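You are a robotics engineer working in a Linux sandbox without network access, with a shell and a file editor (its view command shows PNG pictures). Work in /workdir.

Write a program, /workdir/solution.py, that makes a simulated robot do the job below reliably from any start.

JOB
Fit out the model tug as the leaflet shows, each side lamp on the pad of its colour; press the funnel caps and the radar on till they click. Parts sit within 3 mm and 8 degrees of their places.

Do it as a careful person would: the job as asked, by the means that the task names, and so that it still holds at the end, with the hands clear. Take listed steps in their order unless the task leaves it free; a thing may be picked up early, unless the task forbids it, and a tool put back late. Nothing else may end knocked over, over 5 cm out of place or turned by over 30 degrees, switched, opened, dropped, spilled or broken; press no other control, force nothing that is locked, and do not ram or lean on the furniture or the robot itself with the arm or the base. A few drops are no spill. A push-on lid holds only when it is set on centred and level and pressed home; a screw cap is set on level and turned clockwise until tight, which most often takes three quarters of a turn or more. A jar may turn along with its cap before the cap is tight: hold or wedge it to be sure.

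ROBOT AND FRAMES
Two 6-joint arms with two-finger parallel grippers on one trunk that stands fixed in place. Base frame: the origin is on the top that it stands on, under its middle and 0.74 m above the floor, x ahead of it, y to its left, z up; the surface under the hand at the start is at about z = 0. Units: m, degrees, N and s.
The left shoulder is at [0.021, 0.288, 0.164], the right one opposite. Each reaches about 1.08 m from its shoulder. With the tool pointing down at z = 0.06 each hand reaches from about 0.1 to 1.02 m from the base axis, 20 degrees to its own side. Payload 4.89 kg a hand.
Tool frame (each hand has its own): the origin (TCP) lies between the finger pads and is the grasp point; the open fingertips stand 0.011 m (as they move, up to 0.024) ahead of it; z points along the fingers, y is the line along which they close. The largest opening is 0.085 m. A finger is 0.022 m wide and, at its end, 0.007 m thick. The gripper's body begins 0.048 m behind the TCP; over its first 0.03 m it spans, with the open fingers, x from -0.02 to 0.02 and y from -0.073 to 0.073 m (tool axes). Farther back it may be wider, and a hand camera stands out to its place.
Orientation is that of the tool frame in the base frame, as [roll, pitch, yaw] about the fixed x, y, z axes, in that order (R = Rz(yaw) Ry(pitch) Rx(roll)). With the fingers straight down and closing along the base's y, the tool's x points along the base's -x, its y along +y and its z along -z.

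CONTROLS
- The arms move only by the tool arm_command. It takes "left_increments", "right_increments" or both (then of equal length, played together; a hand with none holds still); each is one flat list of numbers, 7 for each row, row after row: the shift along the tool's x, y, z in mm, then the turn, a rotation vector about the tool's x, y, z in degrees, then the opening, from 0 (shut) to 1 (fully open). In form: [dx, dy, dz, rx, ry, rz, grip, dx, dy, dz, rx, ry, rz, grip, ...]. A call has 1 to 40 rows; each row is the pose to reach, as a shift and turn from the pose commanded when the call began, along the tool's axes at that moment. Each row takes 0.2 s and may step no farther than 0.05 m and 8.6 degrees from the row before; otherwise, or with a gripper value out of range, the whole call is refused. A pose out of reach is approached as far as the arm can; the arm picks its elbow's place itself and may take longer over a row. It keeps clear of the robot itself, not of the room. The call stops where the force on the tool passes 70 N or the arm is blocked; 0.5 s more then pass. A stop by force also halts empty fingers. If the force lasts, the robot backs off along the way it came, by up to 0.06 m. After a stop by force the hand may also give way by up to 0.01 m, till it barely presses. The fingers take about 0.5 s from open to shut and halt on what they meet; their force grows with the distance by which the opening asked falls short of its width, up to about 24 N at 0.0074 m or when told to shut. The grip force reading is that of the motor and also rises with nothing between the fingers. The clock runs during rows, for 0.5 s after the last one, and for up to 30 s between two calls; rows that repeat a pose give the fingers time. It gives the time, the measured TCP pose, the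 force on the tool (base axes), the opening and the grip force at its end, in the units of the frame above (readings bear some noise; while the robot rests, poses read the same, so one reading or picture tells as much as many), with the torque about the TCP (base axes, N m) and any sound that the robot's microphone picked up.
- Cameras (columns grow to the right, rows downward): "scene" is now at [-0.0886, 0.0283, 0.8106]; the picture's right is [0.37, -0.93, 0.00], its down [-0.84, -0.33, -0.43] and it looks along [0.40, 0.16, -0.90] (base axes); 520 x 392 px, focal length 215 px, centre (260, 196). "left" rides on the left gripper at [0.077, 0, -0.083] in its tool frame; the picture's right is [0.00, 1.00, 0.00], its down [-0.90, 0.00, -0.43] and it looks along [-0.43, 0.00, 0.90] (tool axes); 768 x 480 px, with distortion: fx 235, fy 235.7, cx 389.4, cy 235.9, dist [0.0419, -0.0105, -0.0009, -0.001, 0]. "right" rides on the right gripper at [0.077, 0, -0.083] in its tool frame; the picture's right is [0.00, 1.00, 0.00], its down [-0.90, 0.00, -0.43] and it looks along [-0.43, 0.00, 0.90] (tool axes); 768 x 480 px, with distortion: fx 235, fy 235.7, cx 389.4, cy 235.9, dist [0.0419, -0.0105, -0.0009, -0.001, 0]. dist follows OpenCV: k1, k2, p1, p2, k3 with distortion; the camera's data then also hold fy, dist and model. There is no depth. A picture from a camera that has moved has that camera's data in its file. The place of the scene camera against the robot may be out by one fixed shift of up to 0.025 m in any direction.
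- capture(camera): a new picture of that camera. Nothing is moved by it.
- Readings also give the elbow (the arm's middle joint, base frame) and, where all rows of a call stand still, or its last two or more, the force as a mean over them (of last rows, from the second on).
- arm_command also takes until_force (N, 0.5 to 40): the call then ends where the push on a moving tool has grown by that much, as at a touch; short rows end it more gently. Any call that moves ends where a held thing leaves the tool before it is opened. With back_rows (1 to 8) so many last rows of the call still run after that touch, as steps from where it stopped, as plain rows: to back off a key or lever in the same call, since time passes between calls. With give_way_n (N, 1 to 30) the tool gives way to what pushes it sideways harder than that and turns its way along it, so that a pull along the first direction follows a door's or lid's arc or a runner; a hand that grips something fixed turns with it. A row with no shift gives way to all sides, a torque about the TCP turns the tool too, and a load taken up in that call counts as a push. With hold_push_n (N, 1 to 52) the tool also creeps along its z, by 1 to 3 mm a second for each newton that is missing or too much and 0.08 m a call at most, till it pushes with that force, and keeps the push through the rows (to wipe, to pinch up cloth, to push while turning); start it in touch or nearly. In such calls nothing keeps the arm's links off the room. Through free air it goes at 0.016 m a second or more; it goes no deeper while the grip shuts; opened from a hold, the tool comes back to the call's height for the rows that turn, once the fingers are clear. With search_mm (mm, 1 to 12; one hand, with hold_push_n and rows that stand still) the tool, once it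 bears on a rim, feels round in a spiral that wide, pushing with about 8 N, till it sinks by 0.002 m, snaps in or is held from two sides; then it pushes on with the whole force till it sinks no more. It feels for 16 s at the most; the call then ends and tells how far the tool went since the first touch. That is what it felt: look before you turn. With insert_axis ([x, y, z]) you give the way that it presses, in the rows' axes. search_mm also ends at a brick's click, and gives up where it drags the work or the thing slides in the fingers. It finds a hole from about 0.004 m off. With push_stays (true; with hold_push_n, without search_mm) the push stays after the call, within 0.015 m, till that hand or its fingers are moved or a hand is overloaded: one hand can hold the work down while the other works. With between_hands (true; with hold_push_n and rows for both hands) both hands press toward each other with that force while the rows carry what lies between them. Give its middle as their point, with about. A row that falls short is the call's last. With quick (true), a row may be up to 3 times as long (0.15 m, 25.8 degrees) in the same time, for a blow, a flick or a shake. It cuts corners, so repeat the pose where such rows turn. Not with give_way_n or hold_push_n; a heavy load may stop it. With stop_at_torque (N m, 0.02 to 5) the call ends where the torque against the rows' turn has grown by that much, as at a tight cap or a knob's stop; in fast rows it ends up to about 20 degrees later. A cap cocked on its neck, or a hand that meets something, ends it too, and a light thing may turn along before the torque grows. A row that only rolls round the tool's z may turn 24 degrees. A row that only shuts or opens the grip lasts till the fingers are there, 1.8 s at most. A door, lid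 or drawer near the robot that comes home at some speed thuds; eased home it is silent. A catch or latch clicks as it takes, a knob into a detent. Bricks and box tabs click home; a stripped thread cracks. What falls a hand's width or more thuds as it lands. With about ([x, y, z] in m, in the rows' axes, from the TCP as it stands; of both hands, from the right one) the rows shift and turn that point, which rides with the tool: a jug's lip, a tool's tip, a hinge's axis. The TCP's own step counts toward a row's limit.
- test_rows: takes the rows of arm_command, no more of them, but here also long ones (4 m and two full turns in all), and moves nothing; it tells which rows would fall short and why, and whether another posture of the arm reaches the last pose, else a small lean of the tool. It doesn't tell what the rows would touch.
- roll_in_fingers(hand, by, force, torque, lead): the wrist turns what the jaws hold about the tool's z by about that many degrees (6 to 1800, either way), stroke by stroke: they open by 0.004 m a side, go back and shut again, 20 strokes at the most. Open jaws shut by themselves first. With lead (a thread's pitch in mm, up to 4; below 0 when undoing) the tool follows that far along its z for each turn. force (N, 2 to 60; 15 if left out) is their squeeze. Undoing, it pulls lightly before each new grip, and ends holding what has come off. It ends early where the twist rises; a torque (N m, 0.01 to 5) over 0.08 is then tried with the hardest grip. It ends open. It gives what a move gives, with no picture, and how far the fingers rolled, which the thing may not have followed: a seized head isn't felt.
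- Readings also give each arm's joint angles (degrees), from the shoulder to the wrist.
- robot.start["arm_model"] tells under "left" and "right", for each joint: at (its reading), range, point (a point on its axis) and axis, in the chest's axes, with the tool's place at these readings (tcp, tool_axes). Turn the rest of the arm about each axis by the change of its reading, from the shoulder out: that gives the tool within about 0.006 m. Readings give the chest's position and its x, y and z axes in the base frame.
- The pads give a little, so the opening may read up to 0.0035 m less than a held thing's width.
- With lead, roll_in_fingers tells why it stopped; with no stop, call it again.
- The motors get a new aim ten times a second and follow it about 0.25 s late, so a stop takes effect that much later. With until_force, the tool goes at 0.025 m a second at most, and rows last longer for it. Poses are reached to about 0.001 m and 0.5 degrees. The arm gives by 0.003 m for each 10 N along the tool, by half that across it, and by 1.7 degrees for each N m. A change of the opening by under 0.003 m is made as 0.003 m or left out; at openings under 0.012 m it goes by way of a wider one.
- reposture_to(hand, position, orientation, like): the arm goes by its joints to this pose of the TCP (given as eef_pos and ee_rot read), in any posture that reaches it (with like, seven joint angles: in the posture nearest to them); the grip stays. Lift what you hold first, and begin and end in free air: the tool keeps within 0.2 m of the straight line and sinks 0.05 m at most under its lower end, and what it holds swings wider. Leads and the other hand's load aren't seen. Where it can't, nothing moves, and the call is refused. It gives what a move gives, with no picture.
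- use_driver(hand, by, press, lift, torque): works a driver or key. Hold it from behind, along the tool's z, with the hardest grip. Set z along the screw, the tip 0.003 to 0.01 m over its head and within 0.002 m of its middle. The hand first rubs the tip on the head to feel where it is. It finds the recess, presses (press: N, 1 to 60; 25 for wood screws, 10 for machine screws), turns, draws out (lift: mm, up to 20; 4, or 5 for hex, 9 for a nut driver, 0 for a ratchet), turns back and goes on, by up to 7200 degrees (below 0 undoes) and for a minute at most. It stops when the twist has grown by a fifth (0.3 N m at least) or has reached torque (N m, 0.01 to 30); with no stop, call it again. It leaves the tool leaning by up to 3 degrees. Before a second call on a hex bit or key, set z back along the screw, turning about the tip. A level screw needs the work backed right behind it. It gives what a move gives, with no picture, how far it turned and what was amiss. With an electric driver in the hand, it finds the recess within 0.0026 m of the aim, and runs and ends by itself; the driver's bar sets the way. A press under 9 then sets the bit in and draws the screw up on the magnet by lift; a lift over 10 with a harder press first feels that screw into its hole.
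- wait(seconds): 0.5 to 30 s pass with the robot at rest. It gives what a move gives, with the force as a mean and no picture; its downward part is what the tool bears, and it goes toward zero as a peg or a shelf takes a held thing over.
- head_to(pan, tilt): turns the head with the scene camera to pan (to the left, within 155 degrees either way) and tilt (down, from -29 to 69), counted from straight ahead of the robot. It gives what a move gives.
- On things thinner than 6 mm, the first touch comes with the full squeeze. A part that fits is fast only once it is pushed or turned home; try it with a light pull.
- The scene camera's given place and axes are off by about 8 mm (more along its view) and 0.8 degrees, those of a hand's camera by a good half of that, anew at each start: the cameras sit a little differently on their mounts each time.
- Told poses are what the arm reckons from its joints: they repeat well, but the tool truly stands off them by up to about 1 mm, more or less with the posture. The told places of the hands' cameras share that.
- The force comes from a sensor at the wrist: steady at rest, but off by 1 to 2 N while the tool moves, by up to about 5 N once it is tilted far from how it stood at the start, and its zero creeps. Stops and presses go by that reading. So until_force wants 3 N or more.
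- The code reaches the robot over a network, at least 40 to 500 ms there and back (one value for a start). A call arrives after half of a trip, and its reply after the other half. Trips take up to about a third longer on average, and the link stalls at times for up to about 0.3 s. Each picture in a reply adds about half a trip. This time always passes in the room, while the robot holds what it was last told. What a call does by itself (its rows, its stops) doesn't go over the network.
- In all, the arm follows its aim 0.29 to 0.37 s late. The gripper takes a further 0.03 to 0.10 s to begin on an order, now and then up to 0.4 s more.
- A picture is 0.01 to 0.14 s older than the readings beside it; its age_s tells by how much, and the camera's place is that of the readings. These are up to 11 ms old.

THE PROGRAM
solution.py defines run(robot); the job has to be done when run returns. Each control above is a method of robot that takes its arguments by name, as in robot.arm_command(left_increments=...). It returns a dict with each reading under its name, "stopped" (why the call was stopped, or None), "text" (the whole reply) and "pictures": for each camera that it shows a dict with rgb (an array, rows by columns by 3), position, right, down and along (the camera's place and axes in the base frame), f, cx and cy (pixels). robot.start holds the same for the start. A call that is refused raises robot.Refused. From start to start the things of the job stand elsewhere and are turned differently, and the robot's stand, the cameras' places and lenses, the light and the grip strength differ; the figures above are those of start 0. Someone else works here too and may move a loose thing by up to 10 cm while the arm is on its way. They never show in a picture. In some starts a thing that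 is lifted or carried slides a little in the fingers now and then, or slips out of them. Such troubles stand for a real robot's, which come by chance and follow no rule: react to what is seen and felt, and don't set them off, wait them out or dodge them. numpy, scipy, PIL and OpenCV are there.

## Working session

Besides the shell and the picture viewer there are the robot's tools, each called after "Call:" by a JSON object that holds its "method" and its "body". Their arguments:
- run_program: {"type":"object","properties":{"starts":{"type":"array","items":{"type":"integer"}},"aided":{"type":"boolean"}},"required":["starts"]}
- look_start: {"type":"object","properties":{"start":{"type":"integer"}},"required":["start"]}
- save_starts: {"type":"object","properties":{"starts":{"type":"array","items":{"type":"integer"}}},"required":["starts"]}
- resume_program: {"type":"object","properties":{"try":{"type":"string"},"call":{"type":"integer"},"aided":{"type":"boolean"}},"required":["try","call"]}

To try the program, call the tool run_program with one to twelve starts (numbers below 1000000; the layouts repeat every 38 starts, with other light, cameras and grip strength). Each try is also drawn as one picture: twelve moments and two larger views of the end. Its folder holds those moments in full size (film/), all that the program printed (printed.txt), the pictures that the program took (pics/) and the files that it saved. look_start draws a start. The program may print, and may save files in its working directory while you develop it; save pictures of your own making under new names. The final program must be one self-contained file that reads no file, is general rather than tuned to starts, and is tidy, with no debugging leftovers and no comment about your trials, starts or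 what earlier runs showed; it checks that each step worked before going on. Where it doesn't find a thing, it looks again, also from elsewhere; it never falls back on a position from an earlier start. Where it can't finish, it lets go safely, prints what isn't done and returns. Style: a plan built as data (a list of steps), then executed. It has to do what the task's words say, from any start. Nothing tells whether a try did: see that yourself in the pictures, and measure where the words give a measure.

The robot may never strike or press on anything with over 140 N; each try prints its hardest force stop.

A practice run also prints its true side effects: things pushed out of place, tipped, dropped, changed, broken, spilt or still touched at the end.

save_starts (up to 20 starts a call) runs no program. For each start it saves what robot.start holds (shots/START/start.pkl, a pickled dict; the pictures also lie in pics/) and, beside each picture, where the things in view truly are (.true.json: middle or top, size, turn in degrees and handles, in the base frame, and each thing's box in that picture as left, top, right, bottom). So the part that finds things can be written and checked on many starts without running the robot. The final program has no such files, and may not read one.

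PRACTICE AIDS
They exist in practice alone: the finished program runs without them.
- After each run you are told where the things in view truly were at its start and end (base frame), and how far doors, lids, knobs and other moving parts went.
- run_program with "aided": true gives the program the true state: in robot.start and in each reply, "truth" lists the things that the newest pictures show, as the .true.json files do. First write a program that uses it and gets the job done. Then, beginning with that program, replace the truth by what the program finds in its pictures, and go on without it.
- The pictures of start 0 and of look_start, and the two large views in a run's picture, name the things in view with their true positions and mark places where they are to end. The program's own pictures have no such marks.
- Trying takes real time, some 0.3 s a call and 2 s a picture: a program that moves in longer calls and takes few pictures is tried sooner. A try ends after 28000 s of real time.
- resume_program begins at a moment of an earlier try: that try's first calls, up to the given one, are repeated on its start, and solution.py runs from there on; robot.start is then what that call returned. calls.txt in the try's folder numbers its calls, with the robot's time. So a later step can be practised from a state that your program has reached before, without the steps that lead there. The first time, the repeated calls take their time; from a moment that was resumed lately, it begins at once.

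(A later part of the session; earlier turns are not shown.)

```bash
cd /workdir && cat src/f_search.py src/g_world.py
```

```text
# ---------------------------------------------------------------- searching for a shape by its colours

RANDOM = np.random.default_rng(0)


def agreement(shape, rotations, positions, windows):
    """For each pose, up to 1: how far the pictures show the shape's paints inside its outline and not just outside."""
    skin, shell, _ = shape.probes
    points = np.c_[np.r_[skin[:, :3], shell[:, :3]], np.ones(len(skin) + len(shell), np.float32)].T
    total = 0
    for view, codes in windows:
        back = inverse(view.pose)
        R, t = np.float32(back[:3, :3] @ rotations), np.float32(apply(back, positions))
        local = (np.concatenate([R, t[:, :, None]], axis=2).reshape(-1, 4) @ points).reshape(len(R), 3, -1)
        scale = view.camera.focus / np.maximum(local[:, 2], 0.001)
        u, v = (np.clip(local[:, k] * scale + (view.camera.middle[k] + 0.5), 0, view.camera.size[k] - 1).astype(np.int32) for k in (0, 1))
        seen = codes[v, u]
        eye = -np.einsum("hji,hj->hi", R, t)
        facing, one, other = (eye @ normals.T - np.einsum("ij,ij->i", rows[:, :3], normals)
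                              for rows, normals in ((skin, skin[:, 3:6]), (shell, shell[:, 6:9]), (shell, shell[:, 9:12])))
        inner, outer = np.maximum(facing, 0), (one * other < 0) * shell[:, 12]
        inside, outside = np.hsplit(shape_likeness(shape)[seen], [len(skin)])
        inside = np.maximum(0.4 * inside, likeness_table()[skin[:, 6].astype(int), seen[:, :len(skin)]])
        total = total + (inner * (inside - 0.5)).sum(axis=1) / (inner.sum(axis=1) + 1e-9)
        total = total - (outer * (outside - 0.5)).sum(axis=1) / (outer.sum(axis=1) + 1e-9)
    return total / len(windows)


def upright_turns(ups, yaws):
    """Rotations that bring each of these directions of a shape to the top and then turn it about the vertical."""
    axes = np.cross(ups, UP) + [1e-9, 0, 0]
    tilts = Rotation.from_rotvec(unit(axes) * np.arccos(np.clip(unit(ups)[:, 2:], -1, 1)))
    return (Rotation.from_euler("z", np.reshape(yaws, (-1, 1)), degrees=True) * tilts).as_matrix()


def search(shape, spot, spread, windows, floor, ups, hinge=np.zeros(3), yaws=(-180, 180), count=1200):
    """Climbs from many resting poses round a spot, some tipped about the hinge, to those that agree best with the pictures."""
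    feet = np.r_[shape.corners[ConvexHull(shape.corners).vertices][::1 + len(shape.corners) // 100], shape.skin[::1 + len(shape.skin) // 120, :3]]
    free = [np.linalg.norm(hinge), np.linalg.norm(hinge), 1]

    def rated(rotations, centres):
        positions = np.c_[centres, np.zeros(len(centres))] - rotations @ shape.centre
        points = feet @ rotations.transpose(0, 2, 1) + positions[:, None]
        positions[:, 2] += (floor(points) - points[..., 2]).max(axis=1)
        return agreement(shape, rotations, positions, windows), rotations, centres, positions

    picks = np.where(RANDOM.random(count) < 0.4, 0, RANDOM.integers(len(ups), size=count))
    tips = Rotation.from_rotvec(np.maximum(RANDOM.uniform(-0.5, 0.65, (count, 1)), 0) * hinge).as_matrix()
    best = rated(tips @ upright_turns(ups[picks], RANDOM.uniform(*yaws, count)), spot[:2] + RANDOM.normal(0, spread, (count, 2)))
    for keep, step in ((48, 1), (32, 0.8), (24, 0.6), (16, 0.45), (12, 0.3), (10, 0.2), (8, 0.15), (8, 0.1)):
        ranks, standing = np.argsort(-best[0]), best[1][:, 2, 2] > 0.7
        order = np.union1d(ranks[standing[ranks]][:keep // 2], ranks[~standing[ranks]][:keep // 2 + 2])
        rotations, centres = (np.repeat(column[order], 12, axis=0) for column in best[1:3])
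        size = step * RANDOM.random((len(centres), 1)) * (np.arange(len(centres)) % 12 > 0)[:, None]
        turns = RANDOM.normal(0, 0.5, (len(centres), 3)) * size * np.where(RANDOM.random(size.shape) < 0.5, free, UP)
        tried = rated(Rotation.from_rotvec(turns).as_matrix() @ rotations, centres + RANDOM.normal(0, 0.3 * shape.radius, centres.shape) * size)
        winners = tried[0].reshape(-1, 12).argmax(axis=1) + 12 * np.arange(len(order))
        best = [column[winners] for column in tried]
    return [(best[0][k], pose(best[3][k], best[1][k])) for k in np.argsort(-best[0])]


class Votes:
    """The colours that several pictures show just above each cell of the table."""
    CELL = 0.003

    def __init__(self, views, floor, bodies, low=(0.0, -0.58), high=(0.62, 0.62)):
        x, y = np.meshgrid(*(np.arange(a, b, self.CELL) for a, b in zip(low, high)), indexing="ij")
        self.cells = np.stack([x, y, x], axis=-1)
        self.cells[..., 2] = floor(self.cells) + 0.011
        self.ballots, self.turnout = [], np.zeros(x.size, np.float32)
        for view in views:
            points = apply(inverse(view.pose), self.cells.reshape(-1, 3))
            pixels, ranges = view.camera.project(points), np.linalg.norm(points, axis=1)
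            rows = np.flatnonzero(view.camera.frames(pixels) & (points[:, 2] > 0.05) & (ranges < 0.45))
            rows = rows[~view.hidden(points[rows], bodies)]
            u, v = np.rint(pixels[rows]).astype(int).T
            weights = np.float32((0.3 / np.maximum(ranges[rows], 0.2)) ** 3)
            self.ballots.append((rows, colour_codes(view.image[v, u] / 16), weights))
            self.turnout[rows] += weights

    def spots(self, shape):
        """The places where the shape's paints gather in a patch of about its size, likeliest first."""
        tally = np.zeros_like(self.turnout)
        for rows, codes, weights in self.ballots:
            tally[rows] += weights * shape_likeness(shape)[codes]
        tally = (tally / (self.turnout + 0.1)).reshape(self.cells.shape[:2]) ** 2
        size = 0.3 * np.ptp(shape.corners[:, :2], axis=0).min() / self.CELL
        peaks = ndimage.gaussian_filter(tally, size) - 0.8 * ndimage.gaussian_filter(tally, 3 * size)
        tops = (peaks == ndimage.maximum_filter(peaks, int(2 * size) + 5)) & (peaks > 0.04)
        return list(self.cells[tops][np.argsort(-peaks[tops])])


# ---------------------------------------------------------------- what is where

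KIT = {"deckhouse": 1, "roof": 1, "wheelhouse": 1, "work boat": 1, "funnel": 2, "capstan": 1, "radar": 1, "winch": 1,
       "mast": 1, "funnel cap": 2, "red lamp": 1, "green lamp": 1, "searchlight": 1, "bollard": 4}
ROUND = {"funnel", "capstan", "mast", "funnel cap", "red lamp", "green lamp", "bollard"}
TWO_WAY = {"work boat", "winch", "radar"}


def middle_frame(body):
    return pose(body.centre, rot("z", heading(body.pose[:3, 0])))


class World:
    def __init__(self):
        self.mat = self.leaflet = self.hull = None
        self.loose, self.fitted, self.views = [], [], []

    @property
    def bodies(self):
        return [body for body in (self.leaflet, self.hull, *self.fitted, *self.loose) if body]

    def off_mat(self, points):
        """How far the points lie outside the mat's edge; below 0 inside."""
        offset = np.abs((points[..., :2] - self.mat.pose[:2, 3]) @ self.mat.pose[:2, :2]) - self.mat.shape.corners.max(axis=0)[:2]
        return np.maximum(offset[..., 0], offset[..., 1])

    def floor(self, points):
        return MAT_HEIGHT * (self.off_mat(points) < 0) if self.mat else 0 * points[..., 0]

    def best_views(self, centre, views, count, ignore=None):
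        """Of the views that see this place, near ones from differing directions."""
        others, offers, chosen = [body for body in self.bodies if body is not ignore], [], []
        for view in views:
            point = apply(inverse(view.pose), centre + np.array([[0, 0, 0.006], [0, 0, 0.015]]))
            if point[0, 2] > 0.04 and view.camera.frames(view.camera.project(point), 8).all() and not view.hidden(point, others).any():
                offers.append((view, unit(view.pose[:3, 3] - centre), np.linalg.norm(point[0])))
        while offers and len(chosen) < count:
            offers.sort(key=lambda offer: offer[2] * (1 + sum(np.exp(-angle_between(offer[1], taken[1]) / 20) for taken in chosen)))
            chosen.append(offers.pop(0))
        return [view for view, _, reach in chosen if reach < 2.2 * chosen[0][2]]

    def hinge(self, spot, radius):
        """The axis about which a thing at this spot may tip over the mat's edge; zero if it is far from it."""
        steps = 0.008 * np.eye(3)
        outward = unit(self.off_mat(spot + steps) - self.off_mat(spot - steps))
        return np.cross(UP, outward) * (abs(self.off_mat(spot)) < radius + 0.006)

    def recognise(self, name, spot, views):
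        """A mark for how well a part of this kind explains the pictures of a spot, and that part."""
        shape = SHAPES[name]
        views = self.best_views(spot, views, 4)
        if not views:
            return 0, None
        windows = [(view, view.window(spot, 1.4 * shape.radius + 0.006, self.bodies)) for view in views]
        hinge = self.hinge(spot, shape.radius)
        found = search(shape, spot, 0.25 * shape.radius, windows, self.floor, shape.rests, hinge)
        if found[0][0] < 0.2:
            return 0, None
        poses = [T for score, T in found if score > found[0][0] - 0.2]
        poses += [T for upright in (True, False) for first in [T for T in poses if (tilt(T) < 45) == upright][:1] for T in self.lookalikes(name, first)]
        options, tipping = [], 8 if hinge.any() else 2
        for T in poses:
            if all(self.differs(name, T, other) for _, _, other in options):
                body = Body(name, shape, T)
                unknown = Unknown([body], middle_frame(body), (2, 2, 1.5, tipping, tipping, 8))
                edges = fit([unknown], [(view, body) for view in views], self.bodies, (3, 2, 1.5))
                colours = agreement(shape, body.pose[None, :3, :3], body.pose[None, :3, 3], windows)[0]
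                options.append((edges + colours - 0.25 * (tilt(T) > 135), body, T))
        return max(options, key=lambda option: option[0])[:2]

    @staticmethod
    def lookalikes(name, T):
        """The poses that fill nearly the same space."""
        shape = SHAPES[name]
        turns = [] if name in ROUND | TWO_WAY else [turn("z", angle) for angle in ((180,) if name == "deckhouse" else (90, 180, 270))]
        if 60 < tilt(T) < 120 and name not in TWO_WAY:
            flip = pose(rotation=T[:3, :3].T @ rot("z", 180) @ T[:3, :3])
            turns += [flip] + [flip @ other for other in turns]
        return [T @ pose(shape.centre) @ other @ pose(-shape.centre) for other in turns]

    @staticmethod
    def differs(name, A, B):
        centre, spin = SHAPES[name].centre, angle_between(A[:3, 0], B[:3, 0])
        spin = 0 if name in ROUND else min(spin, 180 - spin) if name in TWO_WAY else spin
        return spin > 20 or angle_between(A[:3, 2], B[:3, 2]) > 15 or np.linalg.norm(apply(A, centre) - apply(B, centre)) > 0.005

    def taken(self, spot):
        """Whether a known body or the robot stands at this spot."""
        near = [body for body in self.bodies if np.linalg.norm(body.centre - spot) < body.shape.radius + 0.01]
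        return (np.hypot(spot[0] - BASE_XY[0], abs(spot[1]) - BASE_XY[1]) < 0.075 or np.hypot(*spot[:2]) < 0.06 or
                any(solid.depth(apply(inverse(body.pose), spot[None]))[0] > -0.004 for body in near for solid in body.shape.solids))

    def missing(self):
        names = [body.name for body in self.loose + self.fitted]
        return [name for name, count in KIT.items() for _ in range(count - names.count(name))]

    def find_parts(self, views):
        """Adds the missing parts that the views show; sure matches go first, so each spot gets the kind that suits it."""
        votes, offers = Votes(views, self.floor, [self.leaflet, self.hull]), []
        spots = {name: votes.spots(SHAPES[name]) for name in dict.fromkeys(self.missing())}
        for least, tries in ((1.05, 1), (0.85, 4), (0.7, 8), (0.45, 8)):
            for name in dict.fromkeys(self.missing()):
                free, count = [spot for spot in spots[name] if not self.taken(spot)], tries * self.missing().count(name)
                offers += [self.recognise(name, spot, views) for spot in free[:count]]
                spots[name] = free[count:]
            for mark, body in sorted(offers, key=lambda offer: -offer[0]):
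                if mark > least and body.name in self.missing() and not self.taken(body.centre):
                    body.mark = mark
                    self.loose.append(body)

    def find_large(self, name, spot, spread, views, yaws, slack):
        """The share of the edges of the mat, the leaflet or the hull that the views show, and that thing."""
        shape = SHAPES[name]
        windows = [(view, view.window(np.array(spot), 1, [])) for view in views]
        body = Body(name, shape, search(shape, np.array(spot), spread, windows, self.floor, UP[None], yaws=yaws)[0][1])
        unknown, sightings = Unknown([body], middle_frame(body), slack), [(view, body) for view in views]
        length = "xs" if name == "hull" else "ys"
        flips = [np.eye(4), turn("z", 180)] if name == "hull" else [np.eye(4)]
        fit_from([T @ flip for T in grid(**{length: range(-40, 41, 20)}) for flip in flips], unknown, sightings, [], (12, 7, 4))
        return fit_from(grid(**{length: range(-15, 16, 5)}), unknown, sightings, [], (6, 4, 3)), body

    def find_room(self, views):
        """Finds the mat, the leaflet behind it and the hull. Returns whether all three show well."""
        self.mat = None
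        mat, self.mat = self.find_large("mat", (0.32, 0, 0), 0.06, views, (-15, 15), (10, 10, 0.02, 0.002, 0.002, 3))
        leaflet, self.leaflet = self.find_large("leaflet", apply(self.mat.pose, (0.27, 0, 0)), 0.03, views, (-15, 15), (10, 10, 0.1, 0.02, 0.3, 3))
        hull, self.hull = self.find_large("hull", self.mat.centre - (0.05, 0, 0), 0.08, views, (-180, 180), (10, 10, 2, 2, 2, 5))
        print('room', round(mat, 2), round(leaflet, 2), round(hull, 2))  #dev
        return min(mat, leaflet, hull) > 0.07

    def level_height(self, body):
        """The height of the floor if the body can only stand level on it, else None."""
        outside = self.off_mat(apply(body.pose, body.shape.corners[body.shape.corners[:, 2] < MM]))
        clear_of_mat = self.off_mat(apply(body.pose, body.shape.cloud)).min() > 0.001
        return None if tilt(body.pose) > 12 else MAT_HEIGHT if outside.max() < 0.001 else 0.0 if clear_of_mat else None

    def unknown(self, body, slack, riders=()):
        """The moves open to a body and what it carries; one that stands level is first set level on its floor."""
        unknown, height = Unknown([body, *riders], middle_frame(body), slack), self.level_height(body)
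        if height is not None and body.pose[2, 3] < height + 0.004:
            unknown = Unknown(unknown.movers, body.pose, (*slack[:2], 0.02, 0.02, 0.02, slack[5]))
            unknown.start = pose((*body.pose[:2, 3], height), turn_onto(body.pose[:3, 2], UP) @ body.pose[:3, :3])
            unknown.move_to(unknown.start)
        return unknown

    def calibrate(self, views, pads):
        """Fits the cameras' mounts and the things' poses to each other; pads are sightings of each hand's own pads."""
        cameras = [Unknown([view.camera], view.camera.pose, (3, 3, 3, 0.6, 0.6, 0.6)) for view, _ in pads]
        things = [self.unknown(body, (2, 2, 2, 3, 3, 3)) for body in (self.hull, *self.loose)]
        things.append(Unknown([self.mat], self.mat.pose, (3, 3, 0.02, 0.002, 0.002, 1)))
        sightings = [(view, body) for body in self.loose for view in self.best_views(body.centre, views, 6, body)]
        sightings += [(view, body) for body in (self.mat, self.hull) for view in views]
        fit(cameras + things, sightings + pads, self.bodies, (2, 1.5) if self.loose else (6, 4, 2.5, 1.5),
            lambda body, points: 8 if body.rides else 0.3 if body is self.mat else 1)
```

```bash
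cd /workdir && cat src/h_space.py src/i_moves.py
```

```text
# ---------------------------------------------------------------- keeping clear

FAR, FINGER_CORNERS = 0.015, 48
# The head's pedestal, plate, post and housing as (from, to, radius).
HEAD = [((0, 0, 0), (0, 0, 0.1), 0.04), ((-0.1, 0, 0.14), (0.05, 0, 0.14), 0.02),
        ((0, 0, 0.15), (-0.06, 0, 0.8), 0.02), ((-0.09, 0, 0.78), (-0.09, 0, 0.85), 0.08)]
# The room that the robot's controller leaves round a hand, as balls (x, y, z, radius) in the tool frame.
HAND_BALLS = np.array([(0, 0, 0.01, 0.04), (0, 0, -0.045, 0.05), (0, 0.06, -0.05, 0.035), (0, -0.06, -0.05, 0.035),
                       (0.08, 0, -0.09, 0.025), (0, 0, -0.11, 0.068), (0, 0, -0.17, 0.068)])


@lru_cache(maxsize=None)
def hand_boxes(opening):
    """Boxes round the half of the hand with y > 0, as centres and half sizes, and the corners of both halves."""
    y, tip = opening / 2 / MM, fingertip_z(opening) / MM
    spans = MM * np.array([
        [(-8.5, 8.5), (y, y + 7.5), (tip - 3, tip)], [(-11, 11), (y, y + 7.5), (tip - 38, tip - 2.5)],
        [(-7.5, 7.5), (y + 7, y + 13), (tip - 40, tip - 5)], [(-21, 21), (y + 1, y + 15), (-48, tip - 37)],
        [(-15, 15), (y + 1, y + 35), (-48, tip - 43)], [(-15, 15), (y + 1, max(54, y + 35)), (-50, tip - 56)],
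        [(-24, 24), (0, max(65, y + 35)), (-96, -46)], [(-64, 0), (0, 20), (-124, -76)],
        [(-42, 42), (0, 42), (-250, -96)], [(36, 108), (0, 18), (-134, -78)]])
    corners = np.vstack([np.array(box(*span)) * (1, side, 1) for span in spans for side in (1, -1)])
    return np.float32(spans.mean(axis=2)), np.float32(np.ptp(spans, axis=2) / 2), corners


def box_gap(points, centres, halves):
    outside = np.maximum(np.abs(points[:, None] - centres) - halves, 0)
    return np.sqrt(np.einsum("ijk,ijk->ij", outside, outside).min(initial=FAR ** 2))


def capsule_gap(balls, capsules):
    a, b, radii = (np.array(column, float) for column in zip(*capsules))
    offsets = balls[:, None, :3] - a
    along = np.clip((offsets * (b - a)).sum(axis=2) / ((b - a) ** 2).sum(axis=1), 0, 1)
    return (np.linalg.norm(offsets - along[..., None] * (b - a), axis=2) - radii - balls[:, 3:]).min()


def arm_capsules(joints):
    return [(a, b, 0.08) for a, b in zip([joints[0] * (1, 1, 0), *joints], joints)]


def sweep(A, B, side):
    """Tool poses, a row apart, along which the joints turn evenly from A to B; None if an end is out of reach."""
    a, b = joints_for(A, side), joints_for(B, side)
    if a is None or b is None:
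        return None
    fine = [forward(a + (b - a) * t, side) for t in np.linspace(0, 1, 9)]
    count = int(8 * max(max(distance(P, Q) / 0.04, twist(P, Q) / 7.5) for P, Q in zip(fine, fine[1:]))) + 1
    return [forward(a + (b - a) * (k + 1) / count, side) for k in range(count)] + [B]


class Space:
    """The room as it is known now, for one arm while the other is parked."""

    def __init__(self, world, side, without=None):
        self.world, self.side = world, side
        things = [apply(body.pose, body.shape.cloud) for body in world.bodies if body not in (world.leaflet, without)]
        self.points = np.float32(np.vstack([*things, apply(world.leaflet.pose, world.leaflet.shape.edges[:, :3])]))
        self.tree = cKDTree(self.points[::4])
        self.walls = world.mat.pose[:2, 3] + (0.36, 0.585)
        joints, tool = arm_frames(PARK_JOINTS)
        self.others = HEAD + arm_capsules(np.r_[joints, [tool[:3, 3]]] * (1, -side, 1))

    def room_gaps(self, points):
        """How far each point is from the walls and the leaflet."""
        leaflet = self.world.leaflet
        return np.min([-leaflet.shape.solids[1].depth(apply(inverse(leaflet.pose), points)) - 0.002,
                       self.walls[0] - points[:, 0], self.walls[1] - points[:, 1], points[:, 1] + 0.68], axis=0)

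    def hand_gap(self, T, opening, held=None, grazing=False):
        """How far, up to FAR, the hand and what it holds are from the things. Grazing fingers may come close to the floor."""
        centres, halves, corners = hand_boxes(round(opening, 3))
        points = apply(np.float32(inverse(T)), self.points)
        points = points[(points[:, 2] < 0.11) & (np.abs(points[:, 1]) < 0.095) & (np.abs(points[:, 0]) < 0.125)]
        near = points[points[:, 2] < 0.04]
        near[:, 1] = np.abs(near[:, 1])
        gap, corners = box_gap(near, centres, halves), apply(T, corners)
        if held:
            gap = min(gap, box_gap(apply(inverse(held.pose), points), held.shape.centre, np.ptp(held.shape.corners, axis=0) / 2))
            corners = np.r_[corners, apply(T @ held.pose, held.shape.corners)]
        heights = corners[:, 2] - self.world.floor(corners)
        heights[:FINGER_CORNERS] *= 10 if grazing else 1
        return min(gap, self.room_gaps(corners).min(), heights.min())

    def arm_gap(self, T):
        """How far the arm is from the robot itself and from the room at this tool pose; -1 where it can't get there."""
        q = joints_for(T, self.side)
        if q is None:
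            return -1
        joints = arm_frames(q)[0] * (1, self.side, 1)
        upper, fore, wrist = (np.c_[np.vstack([np.linspace(joints[k], joints[k + 1], count) for k, count in links]), np.full(size, radius)]
                              for links, size, radius in ((((1, 7), (2, 2)), 9, 0.06), (((3, 7),), 7, 0.055), (((4, 3), (5, 3)), 6, 0.065)))
        hand, links = np.c_[apply(T, HAND_BALLS[:, :3]), HAND_BALLS[:, 3]], np.r_[upper, fore, wrist]
        room = np.min([self.room_gaps(links[:, :3]), self.tree.query(links[:, :3], distance_upper_bound=0.1)[0], links[:, 2]], axis=0)
        return min(capsule_gap(np.r_[hand, wrist], arm_capsules(joints)[:3]), capsule_gap(np.r_[hand, links], self.others),
                   (room - links[:, 3]).min() - 0.01)

    def cost(self, poses, opening):
        """What it costs to pass these tool poses: more for narrow gaps, infinite where the robot can't."""
        arm = hand = FAR
        for T in poses:
            arm = min(arm, self.arm_gap(T))
            hand = min(hand, self.hand_gap(T, opening, grazing=True)) if arm > -0.008 else 0
            if hand < 0.0012:
                return np.inf
        return max(0, 1 - hand / 0.008) ** 2 * 3 + (1 - arm / FAR) ** 2

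    def route(self, start, goal, opening, held):
        """The lowest clear way from one tool pose to another, or None."""
        hand = min(0.012, self.hand_gap(start, opening, held), self.hand_gap(goal, opening, held)) * 0.9
        arm = min(0.005, self.arm_gap(start), self.arm_gap(goal)) - 0.002
        middle = tool_down((0.33, 0.1 * self.side, 0.32))
        for via, height in itertools.product(([], [middle]), (0, 0.1, 0.13, 0.16, 0.2, 0.25, 0.32)):
            up, over = (shifted(T, UP * max(0, height - T[2, 3])) for T in (start, goal))
            corners = [start, up, *via, over, goal]
            legs = [sweep(A, B, self.side) for A, B in zip(corners, corners[1:]) if not np.allclose(A, B)]
            if None not in legs:
                path = [start, *itertools.chain(*legs)]
                probes = path[1:] + [between(A, B, 0.5) for A, B in zip(path, path[1:])]
                if all(self.hand_gap(T, opening, held) >= hand for T in probes) and all(self.arm_gap(T) >= arm for T in path[1:]):
                    return path[1:] + [goal]
        return None


# ---------------------------------------------------------------- choosing grasps

@dataclass(frozen=True)
class Grip:
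    """Pads that close along the part's y, turned by one of the yaws, on a point (x, z), and reach past it by depth; in mm."""
    yaws: tuple
    width: float
    point: tuple
    depth: float
    penalty: float = 0


ANY, ACROSS, ALONG = tuple(range(0, 360, 15)), (0, 180), (90, 270)
GRIPS = {
    "bollard": [Grip(ANY, 15.8, (0, 18), 14)],
    "capstan": [Grip(ANY, 22, (0, 22), 16)],
    "work boat": [Grip(ALONG, 24, (0, 9), 7), Grip(ACROSS, 66, (0, 9), 7, 4)],
    "winch": [Grip(ACROSS, 42, (0, 7), 5), Grip(ALONG, 28, (0, 7), 5)],
    "deckhouse": [Grip(ACROSS, 58, (0, 16), 12)],
    "funnel": [Grip(ANY, 22, (0, 24), 12)],
    "wheelhouse": [Grip(ACROSS, 46, (-2, 16), 12), Grip(ALONG, 49, (0.5, 16), 12, 0.5)],
    "funnel cap": [Grip(ANY, 22.8, (0, 7), 5.5)],
    "roof": [Grip(ACROSS, 58, (-2, 7), 5.5), Grip(ALONG, 62, (1, 7), 5.5, 0.5)],
    "searchlight": [Grip(ACROSS, 14, (0, 17), 12), Grip(ALONG, 14, (0, 17), 12, 1)],
    "red lamp": [Grip(ANY, 12.8, (0, 11), 7)],
    "green lamp": [Grip(ANY, 12.8, (0, 11), 7)],
    "mast": [Grip(ANY, 17.3, (0, 9), 6), Grip(ANY, 18.2, (0, 53.5), 9, 2)],
    "radar": [Grip(ACROSS, 37.6, (0, 16.5), 10), Grip(ALONG, 16, (0, 7), 5.5, 0.5)],
}
STANDOFF, LET_GO = 0.055, 0.007


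@dataclass
class Move:
    """How a hand takes a part, by which way it comes and leaves, and where it sets the part down."""
    hand: str
    part: Body
    grip: Grip
    tool: np.ndarray  # in the part's frame
    opening: float
    way: np.ndarray
    goal: np.ndarray


def cheapest(options, examine):
    """Of (least cost, option) pairs, the lowest total with what examine adds, and examine's result for it."""
    best = np.inf, None
    for least, option in sorted(options, key=lambda pair: pair[0]):
        if least > best[0] - 0.05:
            break
        extra, result = examine(option)
        if least + extra < best[0]:
            best = least + extra, result
    return best


def corridor(T, way):
    return [shifted(T, way * length) for length in (0, 0.012, 0.03, STANDOFF)]


class Planner:
    def __init__(self, world, active, refused):
        self.world, self.active, self.refused = world, active, refused
        self.spaces = {hand: Space(world, side) for hand, side in SIDES.items()}

    def posture_cost(self, hand, T):
        """More for a leaning tool, a wound wrist or a stretched arm; infinite out of reach and where the arm was stopped before."""
        q = joints_for(T, SIDES[hand])
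        if q is None or any(hand == name and distance(T, other) < 0.07 and twist(T, other) < 20 for name, other in self.refused):
            return np.inf
        return ((180 - tilt(T)) / 50) ** 2 + (q[5] / 220) ** 4 + max(0, 1 - q[2] / 70)

    def grasps(self, part, leans):
        """(cost, (hand, grip, yaw, tool in the part's frame)) for the grasps in reach, each as deep as the floor allows."""
        level = heading(part.pose[2, :3]) if part.name in ROUND else 0
        for grip in GRIPS[part.name]:
            width, depths = grip.width * MM, np.arange(grip.depth, 2.9, -0.5)
            pads = hand_boxes(round(width, 3))[2][:FINGER_CORNERS]
            for yaw, lean in itertools.product(np.add(grip.yaws, level), leans):
                centred = tool_down(np.array([grip.point[0], 0, grip.point[1]]) * MM, yaw, lean)
                if (part.pose @ centred)[2, 2] > -0.3 or abs((part.pose @ centred)[2, 1]) > 0.7:
                    continue
                for aside in (0, 4, -4) if lean else (0,):
                    shifts = np.c_[np.full(len(depths), aside), 0 * depths, depths - fingertip_z(width) / MM] * MM
                    corners = apply(centred, pads + shifts[:, None])
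                    placed = apply(part.pose, corners)
                    free = np.minimum(corners[..., 2], placed[..., 2] - self.world.floor(placed)).min(axis=1) > 0.0011
                    if free.any():
                        tool = centred @ pose(shifts[free.argmax()])
                        cost = grip.penalty + 0.05 * abs(aside) + 4 * (1 / depths[free.argmax()] - 1 / grip.depth)
                        for hand in SIDES:
                            yield cost + self.posture_cost(hand, part.pose @ tool) + 0.3 * (hand != self.active), (hand, grip, yaw, lean, tool)

    def move(self, part, leans, goals, lean_cost=0.0):
        """The cheapest way to bring the part to one of the (cost, pose) pairs that goals gives for a grasp's yaw; None if there is none."""
        vacated, settings = {hand: Space(self.world, side, part) for hand, side in SIDES.items()}, {}

        def setting(hand, grip, yaw, tool):
            def examine(goal):
                return vacated[hand].cost(corridor(goal @ tool, goal[:3, 2] if tilt(goal) < 45 else UP), grip.width * MM + LET_GO), goal @ tool

            relative = turn("z", -yaw) @ tool
            key = hand, grip, tuple(relative.round(5).ravel()), None if part.name in ROUND else yaw
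            if key not in settings:
                settings[key] = cheapest([(cost + self.posture_cost(hand, goal @ tool), goal) for cost, goal in goals(yaw)], examine)
            return settings[key]

        def examine(option):
            hand, grip, yaw, _, tool = option
            T, width = part.pose @ tool, grip.width * MM
            ways = [unit(UP - T[:3, 1] * T[2, 1]), -T[:3, 2]]
            taking, (opening, way) = cheapest(
                [(0.1 * k, (min(width + spare, WIDEST), way)) for k, (spare, way) in enumerate(itertools.product((0.018, 0.01), ways))],
                lambda choice: (self.spaces[hand].cost(corridor(T, choice[1]), choice[0]), choice)) if vacated[hand].cost([T], width) < np.inf else (np.inf, (0, 0))
            if taking == np.inf:
                return np.inf, None
            putting, end = setting(hand, grip, yaw, tool)
            return taking + putting, end is not None and Move(hand, part, grip, tool, opening, way, end @ inverse(tool))

        return cheapest([(cost + lean_cost * abs(option[3]), option) for cost, option in self.grasps(part, leans)], examine)
```

```bash
cd /workdir && cat tmp/lib.py tmp/xlib.py tmp/det3.py; ls runs runs/010_start0 data
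```

```text
import glob,pickle,time,sys,os
SRC=['a_base','b_kin','c_paints','c_shapes','d_hand','d_parts','e_vision']+sorted(os.path.basename(f)[:-3] for f in glob.glob('/workdir/src/[f-z]_*.py'))
for _f in SRC: exec(compile(open(f'/workdir/src/{_f}.py').read(),f'/workdir/src/{_f}.py','exec'))
np.set_printoptions(precision=2,suppress=True,linewidth=200)
STARTS=[39,42,44,45,48,51,53,55,60,61,64,66,68,69,70,75]
MOUNT0=pose([.0767,0,-.0829],Rotation.from_matrix([[0,-0.9026,-0.4305],[1,0,0],[0,-0.4305,0.9026]]).as_matrix())
def mount_err(c):
    d=inverse(MOUNT0)@c.pose; return np.r_[d[:3,3]*1000,np.degrees(rotvec(d[:3,:3]))]
def draw(view,bodies,others=(),scale=3,box=None,reach=None,gamma=.75):
    O=[(b,view.outline(b,list(bodies)+list(others))) for b in bodies]
    if box is None:
        uv=np.vstack([view.camera.project(apply(view.seen(b),b.shape.corners)) for b in bodies]); c=(uv.min(0)+uv.max(0))/2; r=(uv.max(0)-uv.min(0)).max()/2+5
        box=(c[0]-r,c[1]-r,c[0]+r,c[1]+r)
    if scale>30: scale=scale/(box[2]-box[0])
    size=(round((box[2]-box[0])*scale),round((box[3]-box[1])*scale))
    im=cv2.warpAffine((255*(view.rgb/255.)**gamma).astype('u1'),np.array([[scale,0,-box[0]*scale],[0,scale,-box[1]*scale]]),size,flags=cv2.INTER_CUBIC)
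    for b,o in O:
        for p in (o[1]-box[:2])*scale: cv2.circle(im,tuple(int(v) for v in (p*16).round()),10,(255,0,255),-1,cv2.LINE_AA,4)
        if reach:
            m=view.find_edges(b,list(bodies)+list(others),reach)
            for p,w in zip((m[1]-box[:2])*scale,m[3]):
                if w>.2: cv2.circle(im,tuple(int(v) for v in (p*16).round()),8,(0,255,255),-1,cv2.LINE_AA,4)
    return im
def sheet(ims,cols,fn):
    h=max(i.shape[0] for i in ims); w=max(i.shape[1] for i in ims)
    S=np.zeros((h*-(-len(ims)//cols),w*cols,3),'u1')
    for k,i in enumerate(ims): S[k//cols*h:k//cols*h+i.shape[0],k%cols*w:k%cols*w+i.shape[1]]=i
    cv2.imwrite(fn,S[...,::-1])
View.rgb=property(lambda v:np.clip(v.image/16,0,255).astype('u1'))
def load(n,cal=None):
    A=pickle.load(open(f'/workdir/data/s{n}.pkl','rb')); V={}; M={}
    for h in ('left','right'):
        cam=Camera([p for p in A if p['hand']==h][0],np.eye(4)); cam.pose=cal[n,h] if cal else MOUNT0.copy()
        V[h]=[]
        for p in A:
            if p['hand']==h:
                v=View(cam.straighten(p['rgb']),cam,pose(p['tcp'],p['R']),[Body('hand',hand_shape(round(p['width'],3)),np.eye(4),True)]); v.tag=p['tag']; v.told=np.array(p['position']); v.width=p['width']; v.side=h; V[h].append(v)
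    return V,M,pickle.load(open(f'/workdir/data/t{n}.pkl','rb'))
def ortho(v,T,xs,ys,z,res=.25):
    X,Y=np.meshgrid(np.arange(*xs,res),np.arange(ys[1],ys[0],-res)); P=np.stack([X,Y,X*0+z],-1)*MM
    uv=v.camera.project(apply(inverse(v.pose)@T,P)).astype('f4')
    return cv2.remap(v.rgb,uv,None,cv2.INTER_CUBIC)
NAMES={'tug hull':'hull','wheelhouse roof':'roof','towing winch':'winch','red side lamp':'red lamp','green side lamp':'green lamp','tug project board':'mat'}
def short(n): return NAMES.get(n,'leaflet' if 'leaflet' in n else n)
def all_truth(n):
    import json
    TT=pickle.load(open(f'/workdir/data/t{n}.pkl','rb')) if os.path.exists(f'/workdir/data/t{n}.pkl') else []
    for c in('left','right','scene'):
        for t in json.load(open(f'/workdir/shots/{n%38}/pics/000_{c}.true.json'))['things']:
            if not any(u['name']==t['name'] and np.linalg.norm(np.subtract(u['centre'],t['centre']))<.004 for u in TT): TT.append(t)
    return [dict(t,name=short(t['name'])) for t in TT]
def wire(v,bodies,gamma=.7):
    im=(255*(np.clip(v.rgb,0,255)/255.)**gamma).astype('u1')
    for b in bodies:
        for so in b.shape.solids:
            P=apply(v.seen(b),so.corners)
            if P[:,2].min()>.01: cv2.polylines(im,[cv2.convexHull((v.camera.project(P)*8).astype('i4'))],True,(255,0,255),1,cv2.LINE_AA,3)
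    return im

import pickle,time
np.set_printoptions(precision=2,suppress=True,linewidth=200)
class X:
    def __init__(s,robot):
        s.r=robot; s.last=robot.start; s.grip={'left':1.,'right':1.}; s.shots=[]; s.cmd={h:s.pose(h) for h in SIDES}
    def pose(s,h): return pose(s.last[h+'_eef_pos'],Rotation.from_euler('xyz',s.last[h+'_ee_rot'],degrees=True).as_matrix())
    def rows(s,h,path,base):
        rows=[]
        for T in path:
            D=inverse(base)@T; rows+=[float(v) for v in [*(D[:3,3]*1000),*np.degrees(rotvec(D[:3,:3])),s.grip[h]]]
        return rows
    def play(s,h,path,track=False,**kw):
        for i in range(0,len(path),18):
            seg=path[i:i+18]
            s.last=s.r.arm_command(**{h+'_increments':s.rows(h,seg,s.cmd[h] if track else s.pose(h))},**kw); s.cmd[h]=seg[-1]
            if s.last['stopped']: print('STOP',s.last['stopped']); s.cmd[h]=s.pose(h); break
        return s.last
    def line(s,h,T,step=0.045,hold=0,grip=None,**kw):
        if grip is not None: s.grip[h]=grip
        A=s.pose(h); n=int(max(1,np.ceil(distance(A,T)/step),np.ceil(np.degrees(np.linalg.norm(rotvec(A[:3,:3].T@T[:3,:3])))/8)))
        return s.play(h,[between(A,T,min(1,i/n)) for i in range(1,n+1+hold)],**kw)
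    def q(s,h): return np.array(s.last[h+'_joint angles'])[[0,1,3,4,5,6]]
    def goto(s,h,T,hold=1,grip=None):
        if grip is not None: s.grip[h]=grip
        a=s.q(h); b=joints_for(T,SIDES[h]); assert b is not None
        for n in range(1,200):
            P=[forward(a+(b-a)*i/n,SIDES[h]) for i in range(n+1)]
            if all(distance(A,B)<0.046 and np.degrees(np.linalg.norm(rotvec(A[:3,:3].T@B[:3,:3])))<8 for A,B in zip(P,P[1:])): break
        return s.play(h,P[1:]+[T]*hold)
    def park(s,h): return s.goto(h,forward(PARK_JOINTS,SIDES[h]),hold=0)
    def snap(s,h,tag=''):
        r=s.r.capture(camera=h)
        pic=dict(r['pictures'][h]); pic['tag']=tag; pic['hand']=h; pic['truth']=r.get('truth')
        if h!='scene': T=s.pose(h); pic['tcp'],pic['R']=T[:3,3],T[:3,:3]; pic['width']=s.last[h+'_grip_width']
        s.shots.append(pic); return r
    def save(s): pickle.dump(s.shots,open('shots.pkl','wb'))
exec(open('tmp/lib.py').read())
cal=pickle.load(open('tmp/cal.pkl','rb'))
for n in map(int,sys.argv[1:]):
    V,M,TT=load(n); t=TT[0]; W=World(); views=[v for h in V for v in V[h] if v.tag=='cal']; over=[V[h][0] for h in V]; t0=time.time()
    err=lambda:' '.join(str(np.r_[(d:=inverse(cal[n,h])@V[h][0].camera.pose)[:3,3]*1000,np.degrees(rotvec(d[:3,:3]))].round(1)) for h in V)
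    he=lambda:f"hull {((W.hull.centre-t['centre'])*1000).round(1)} {wrap(heading(W.hull.pose[:3,0])-t['yaw']):.1f} {tilt(W.hull.pose):.1f}/{t['tilt']}"
    W.find_room(over); print(n,he())
    pads=[aim_at_pads([v for v in V[h] if v.tag=='cal'],V[h][1].width) for h in V]; print('  pads',err(),round(time.time()-t0))
    W.find_room(over+views[::2]); W.calibrate(views,pads); print('  cal1',err(),round(time.time()-t0))
    W.find_parts(views) if len(sys.argv)>30 else 0; print('  cal2',err(),round(time.time()-t0),he(),W.missing(),flush=True)
data:
s39.pkl
s42.pkl
s44.pkl
s45.pkl
s48.pkl
s51.pkl
s53.pkl
s55.pkl
s60.pkl
s61.pkl
s64.pkl
s66.pkl
s68.pkl
s69.pkl
s70.pkl
s75.pkl
t39.pkl
t42.pkl
t44.pkl
t45.pkl
t48.pkl
t51.pkl
t53.pkl
t55.pkl
t60.pkl
t61.pkl
t64.pkl
t66.pkl
t68.pkl
t69.pkl
t70.pkl
t75.pkl

runs:
002_start1
004_start0
005_start5
006_start33
007_start14
008_start42
008_start44
008_start51
008_start75
009_start39
009_start45
009_start48
009_start53
009_start55
009_start60
009_start61
009_start64
009_start66
009_start68
009_start69
009_start70
010_start0

runs/010_start0:
calls.txt
film
film.png
pics
printed.txt
shots.pkl
solution.py
```

View /workdir/tmp/leafA.png

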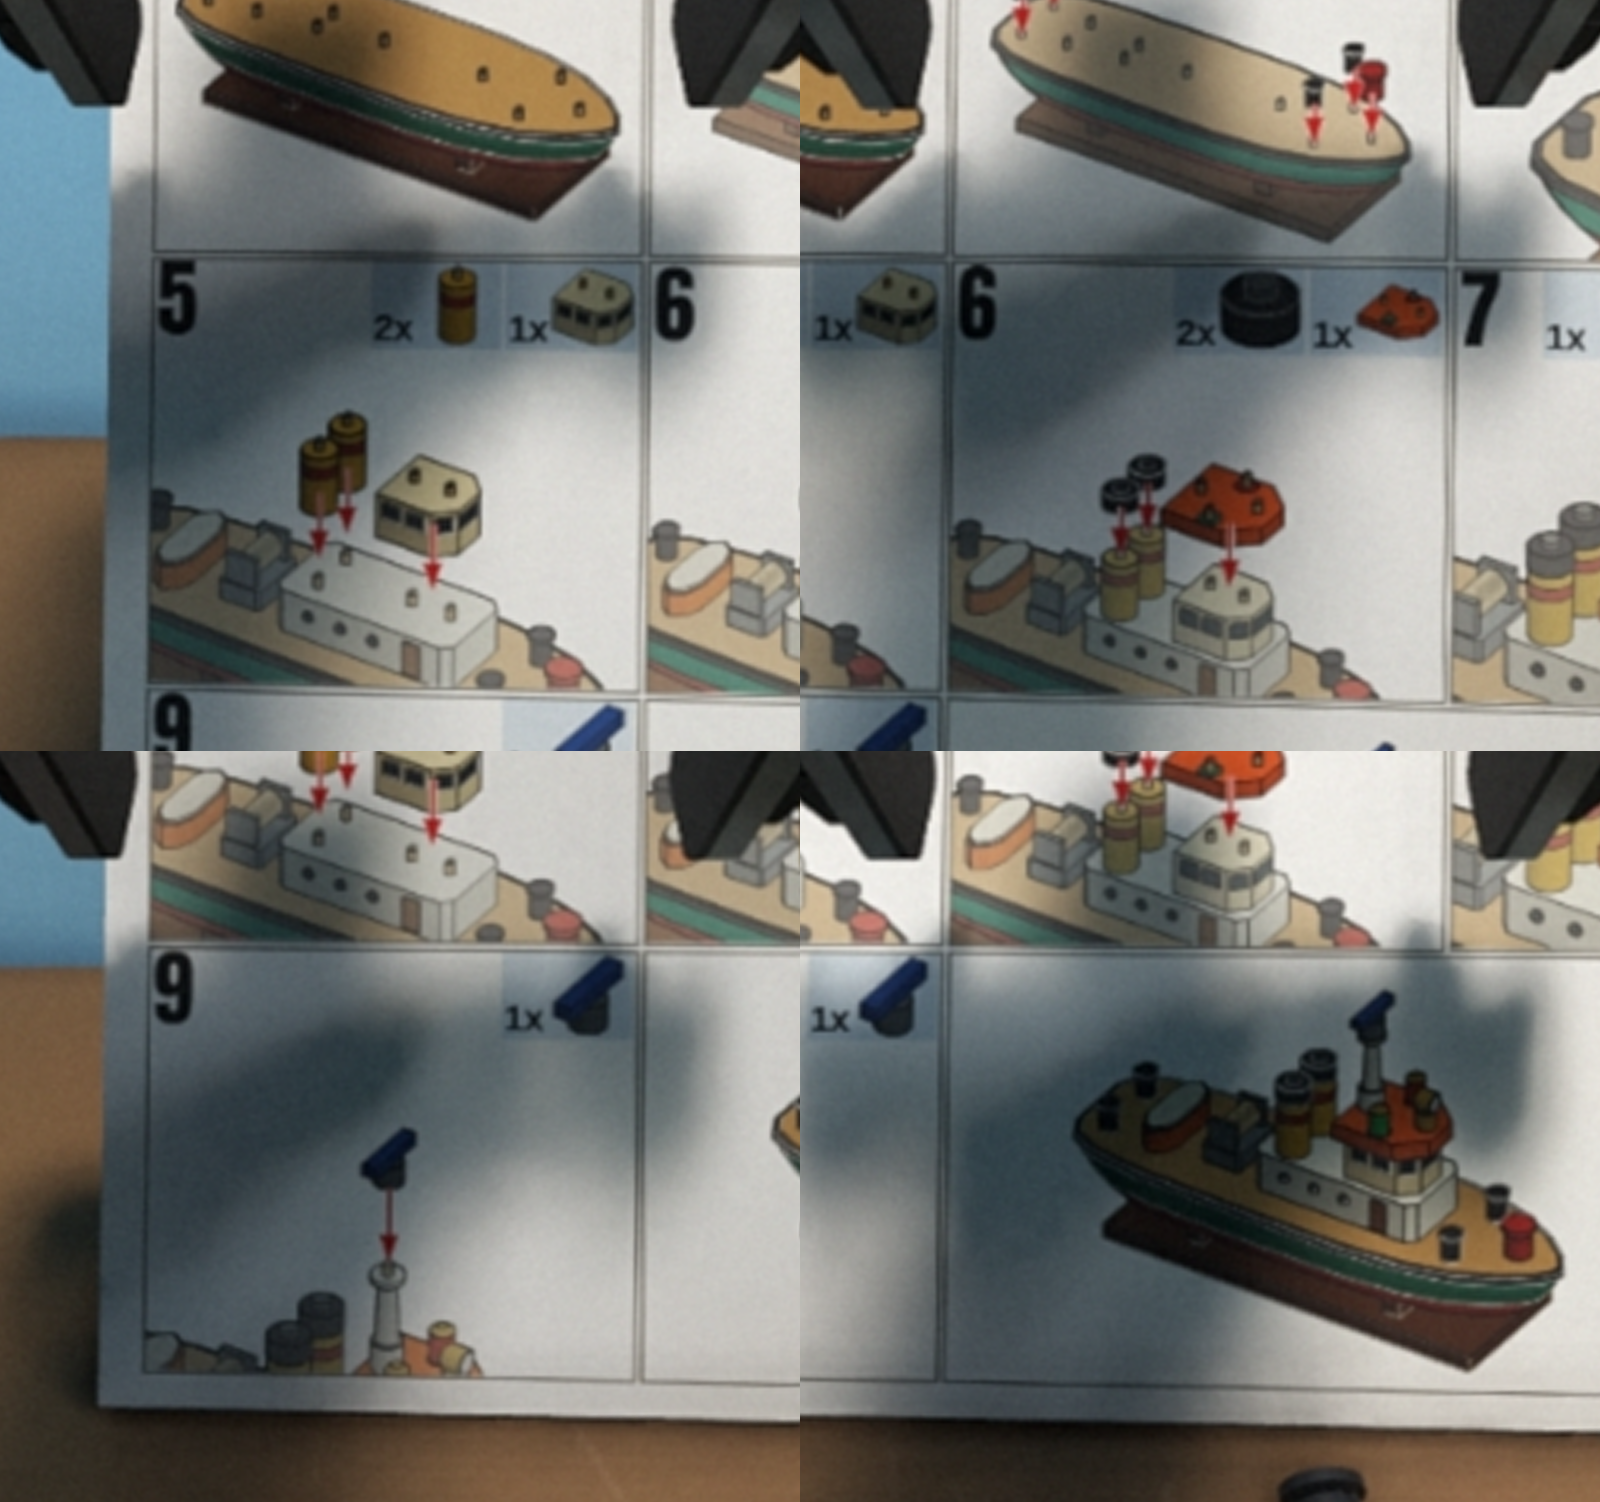

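View /workdir/runs/010_start0/film.png

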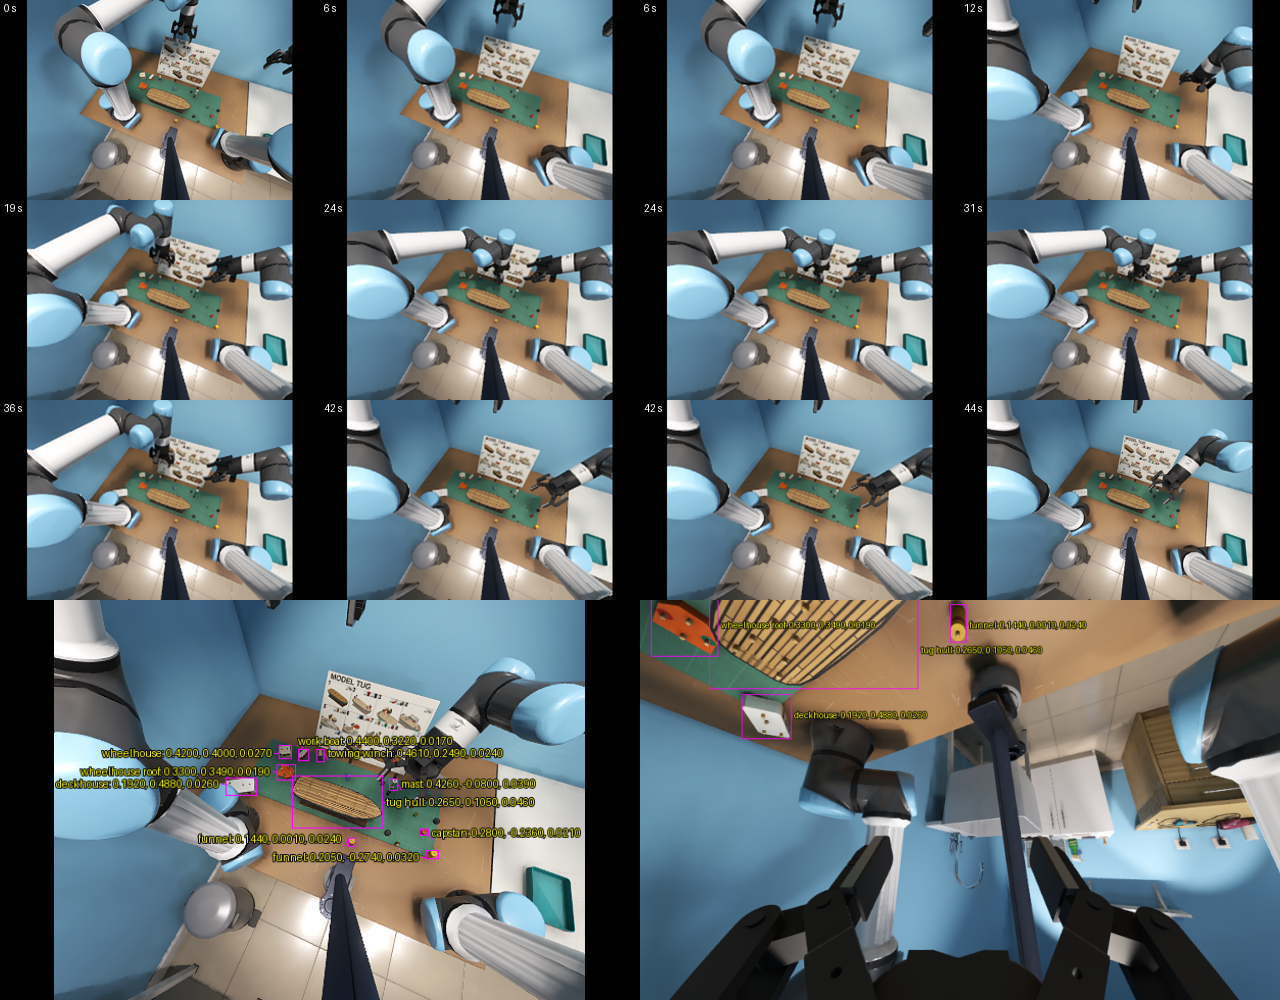

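```bash
cd /workdir && tail -50 solution.py; cat runs/010_start0/printed.txt | tail -30; cat runs/010_start0/calls.txt | tail -20; nproc; free -g
```

```text
        rows=[]
        for T in path:
            D=inverse(base)@T; rows+=[float(v) for v in [*(D[:3,3]*1000),*np.degrees(rotvec(D[:3,:3])),s.grip[h]]]
        return rows
    def play(s,h,path,track=False,**kw):
        for i in range(0,len(path),18):
            seg=path[i:i+18]
            s.last=s.r.arm_command(**{h+'_increments':s.rows(h,seg,s.cmd[h] if track else s.pose(h))},**kw); s.cmd[h]=seg[-1]
            if s.last['stopped']: print('STOP',s.last['stopped']); s.cmd[h]=s.pose(h); break
        return s.last
    def line(s,h,T,step=0.045,hold=0,grip=None,**kw):
        if grip is not None: s.grip[h]=grip
        A=s.pose(h); n=int(max(1,np.ceil(distance(A,T)/step),np.ceil(np.degrees(np.linalg.norm(rotvec(A[:3,:3].T@T[:3,:3])))/8)))
        return s.play(h,[between(A,T,min(1,i/n)) for i in range(1,n+1+hold)],**kw)
    def q(s,h): return np.array(s.last[h+'_joint angles'])[[0,1,3,4,5,6]]
    def goto(s,h,T,hold=1,grip=None):
        if grip is not None: s.grip[h]=grip
        a=s.q(h); b=joints_for(T,SIDES[h]); assert b is not None
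        for n in range(1,200):
            P=[forward(a+(b-a)*i/n,SIDES[h]) for i in range(n+1)]
            if all(distance(A,B)<0.046 and np.degrees(np.linalg.norm(rotvec(A[:3,:3].T@B[:3,:3])))<8 for A,B in zip(P,P[1:])): break
        return s.play(h,P[1:]+[T]*hold)
    def park(s,h): return s.goto(h,forward(PARK_JOINTS,SIDES[h]),hold=0)
    def snap(s,h,tag=''):
        r=s.r.capture(camera=h)
        pic=dict(r['pictures'][h]); pic['tag']=tag; pic['hand']=h; pic['truth']=r.get('truth')
        if h!='scene': T=s.pose(h); pic['tcp'],pic['R']=T[:3,3],T[:3,:3]; pic['width']=s.last[h+'_grip_width']
        s.shots.append(pic); return r
    def save(s): pickle.dump(s.shots,open('shots.pkl','wb'))
def run(robot):
    import os,socket
    t0=time.process_time(); a=np.random.rand(300,300)
    for i in range(200): a=np.sin(a)
    print('bench',time.process_time()-t0)
    b=X(robot)
    for h in SIDES: b.line(h,shifted(b.pose(h),[0,0,0.45-b.pose(h)[2,3]]))
    b.park('right'); b.park('left')
    b.goto('right',tool_down([0.35,-0.2,0.3]))
    T=tool_down([0,0,0],-90,65); T[:3,3]=np.array([0.36,-0.17,0.34])-T[:3,:3]@[0.077,0,-0.083]
    T=tool_down([0,0,0],90,-50); T[:3,3]=np.array([0.36,-0.17,0.34])-T[:3,:3]@[0.077,0,-0.083]
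    b.goto('right',T,hold=2)
    b.goto('left',tool_down([0.36,0.2,0.3]))
    for yaw in (0,-60,-90,90):
        b.goto('left',tool_down([0.36,0.09,0.22],yaw),hold=2); b.snap('right',f'yaw{yaw}'); b.shots[-1]['other']=b.pose('left')
    b.goto('left',tool_down([0.36,0.2,0.3])); b.park('left')
    for y,yaw in ((-0.22,130),(-0.1,150)):
        T=tool_down([0,0,0],yaw,-45); T[:3,3]=np.array([0.3,y,0.35])-T[:3,:3]@[0.077,0,-0.083]
        if joints_for(T,-1) is not None: b.goto('right',T,hold=2); b.snap('right','post')
    b.save()
3174 2 vm /workdir/runs/010_start0 MemTotal:        4080368 kB
MemFree:         3008376 kB
MemA {'OPENBLAS_NUM_THREADS': '1', 'OMP_NUM_THREADS': '1'} 2
bench 0.17231913299999996
3 5.7 s arm_command
4 8.5 s arm_command
5 11.7 s arm_command
6 15.7 s arm_command
7 18.9 s arm_command
8 20.9 s arm_command
9 21.0 s capture
10 23.8 s arm_command
11 23.9 s capture
12 26.0 s arm_command
13 26.0 s capture
14 30.5 s arm_command
15 32.7 s arm_command
16 32.8 s capture
17 36.2 s arm_command
18 39.2 s arm_command
19 41.6 s arm_command
20 41.7 s capture
21 43.5 s arm_command
22 43.6 s capture
2
               total        used        free      shared  buff/cache   available
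Mem:               3           0           3           0           0           3
Swap:              0           0           0
```

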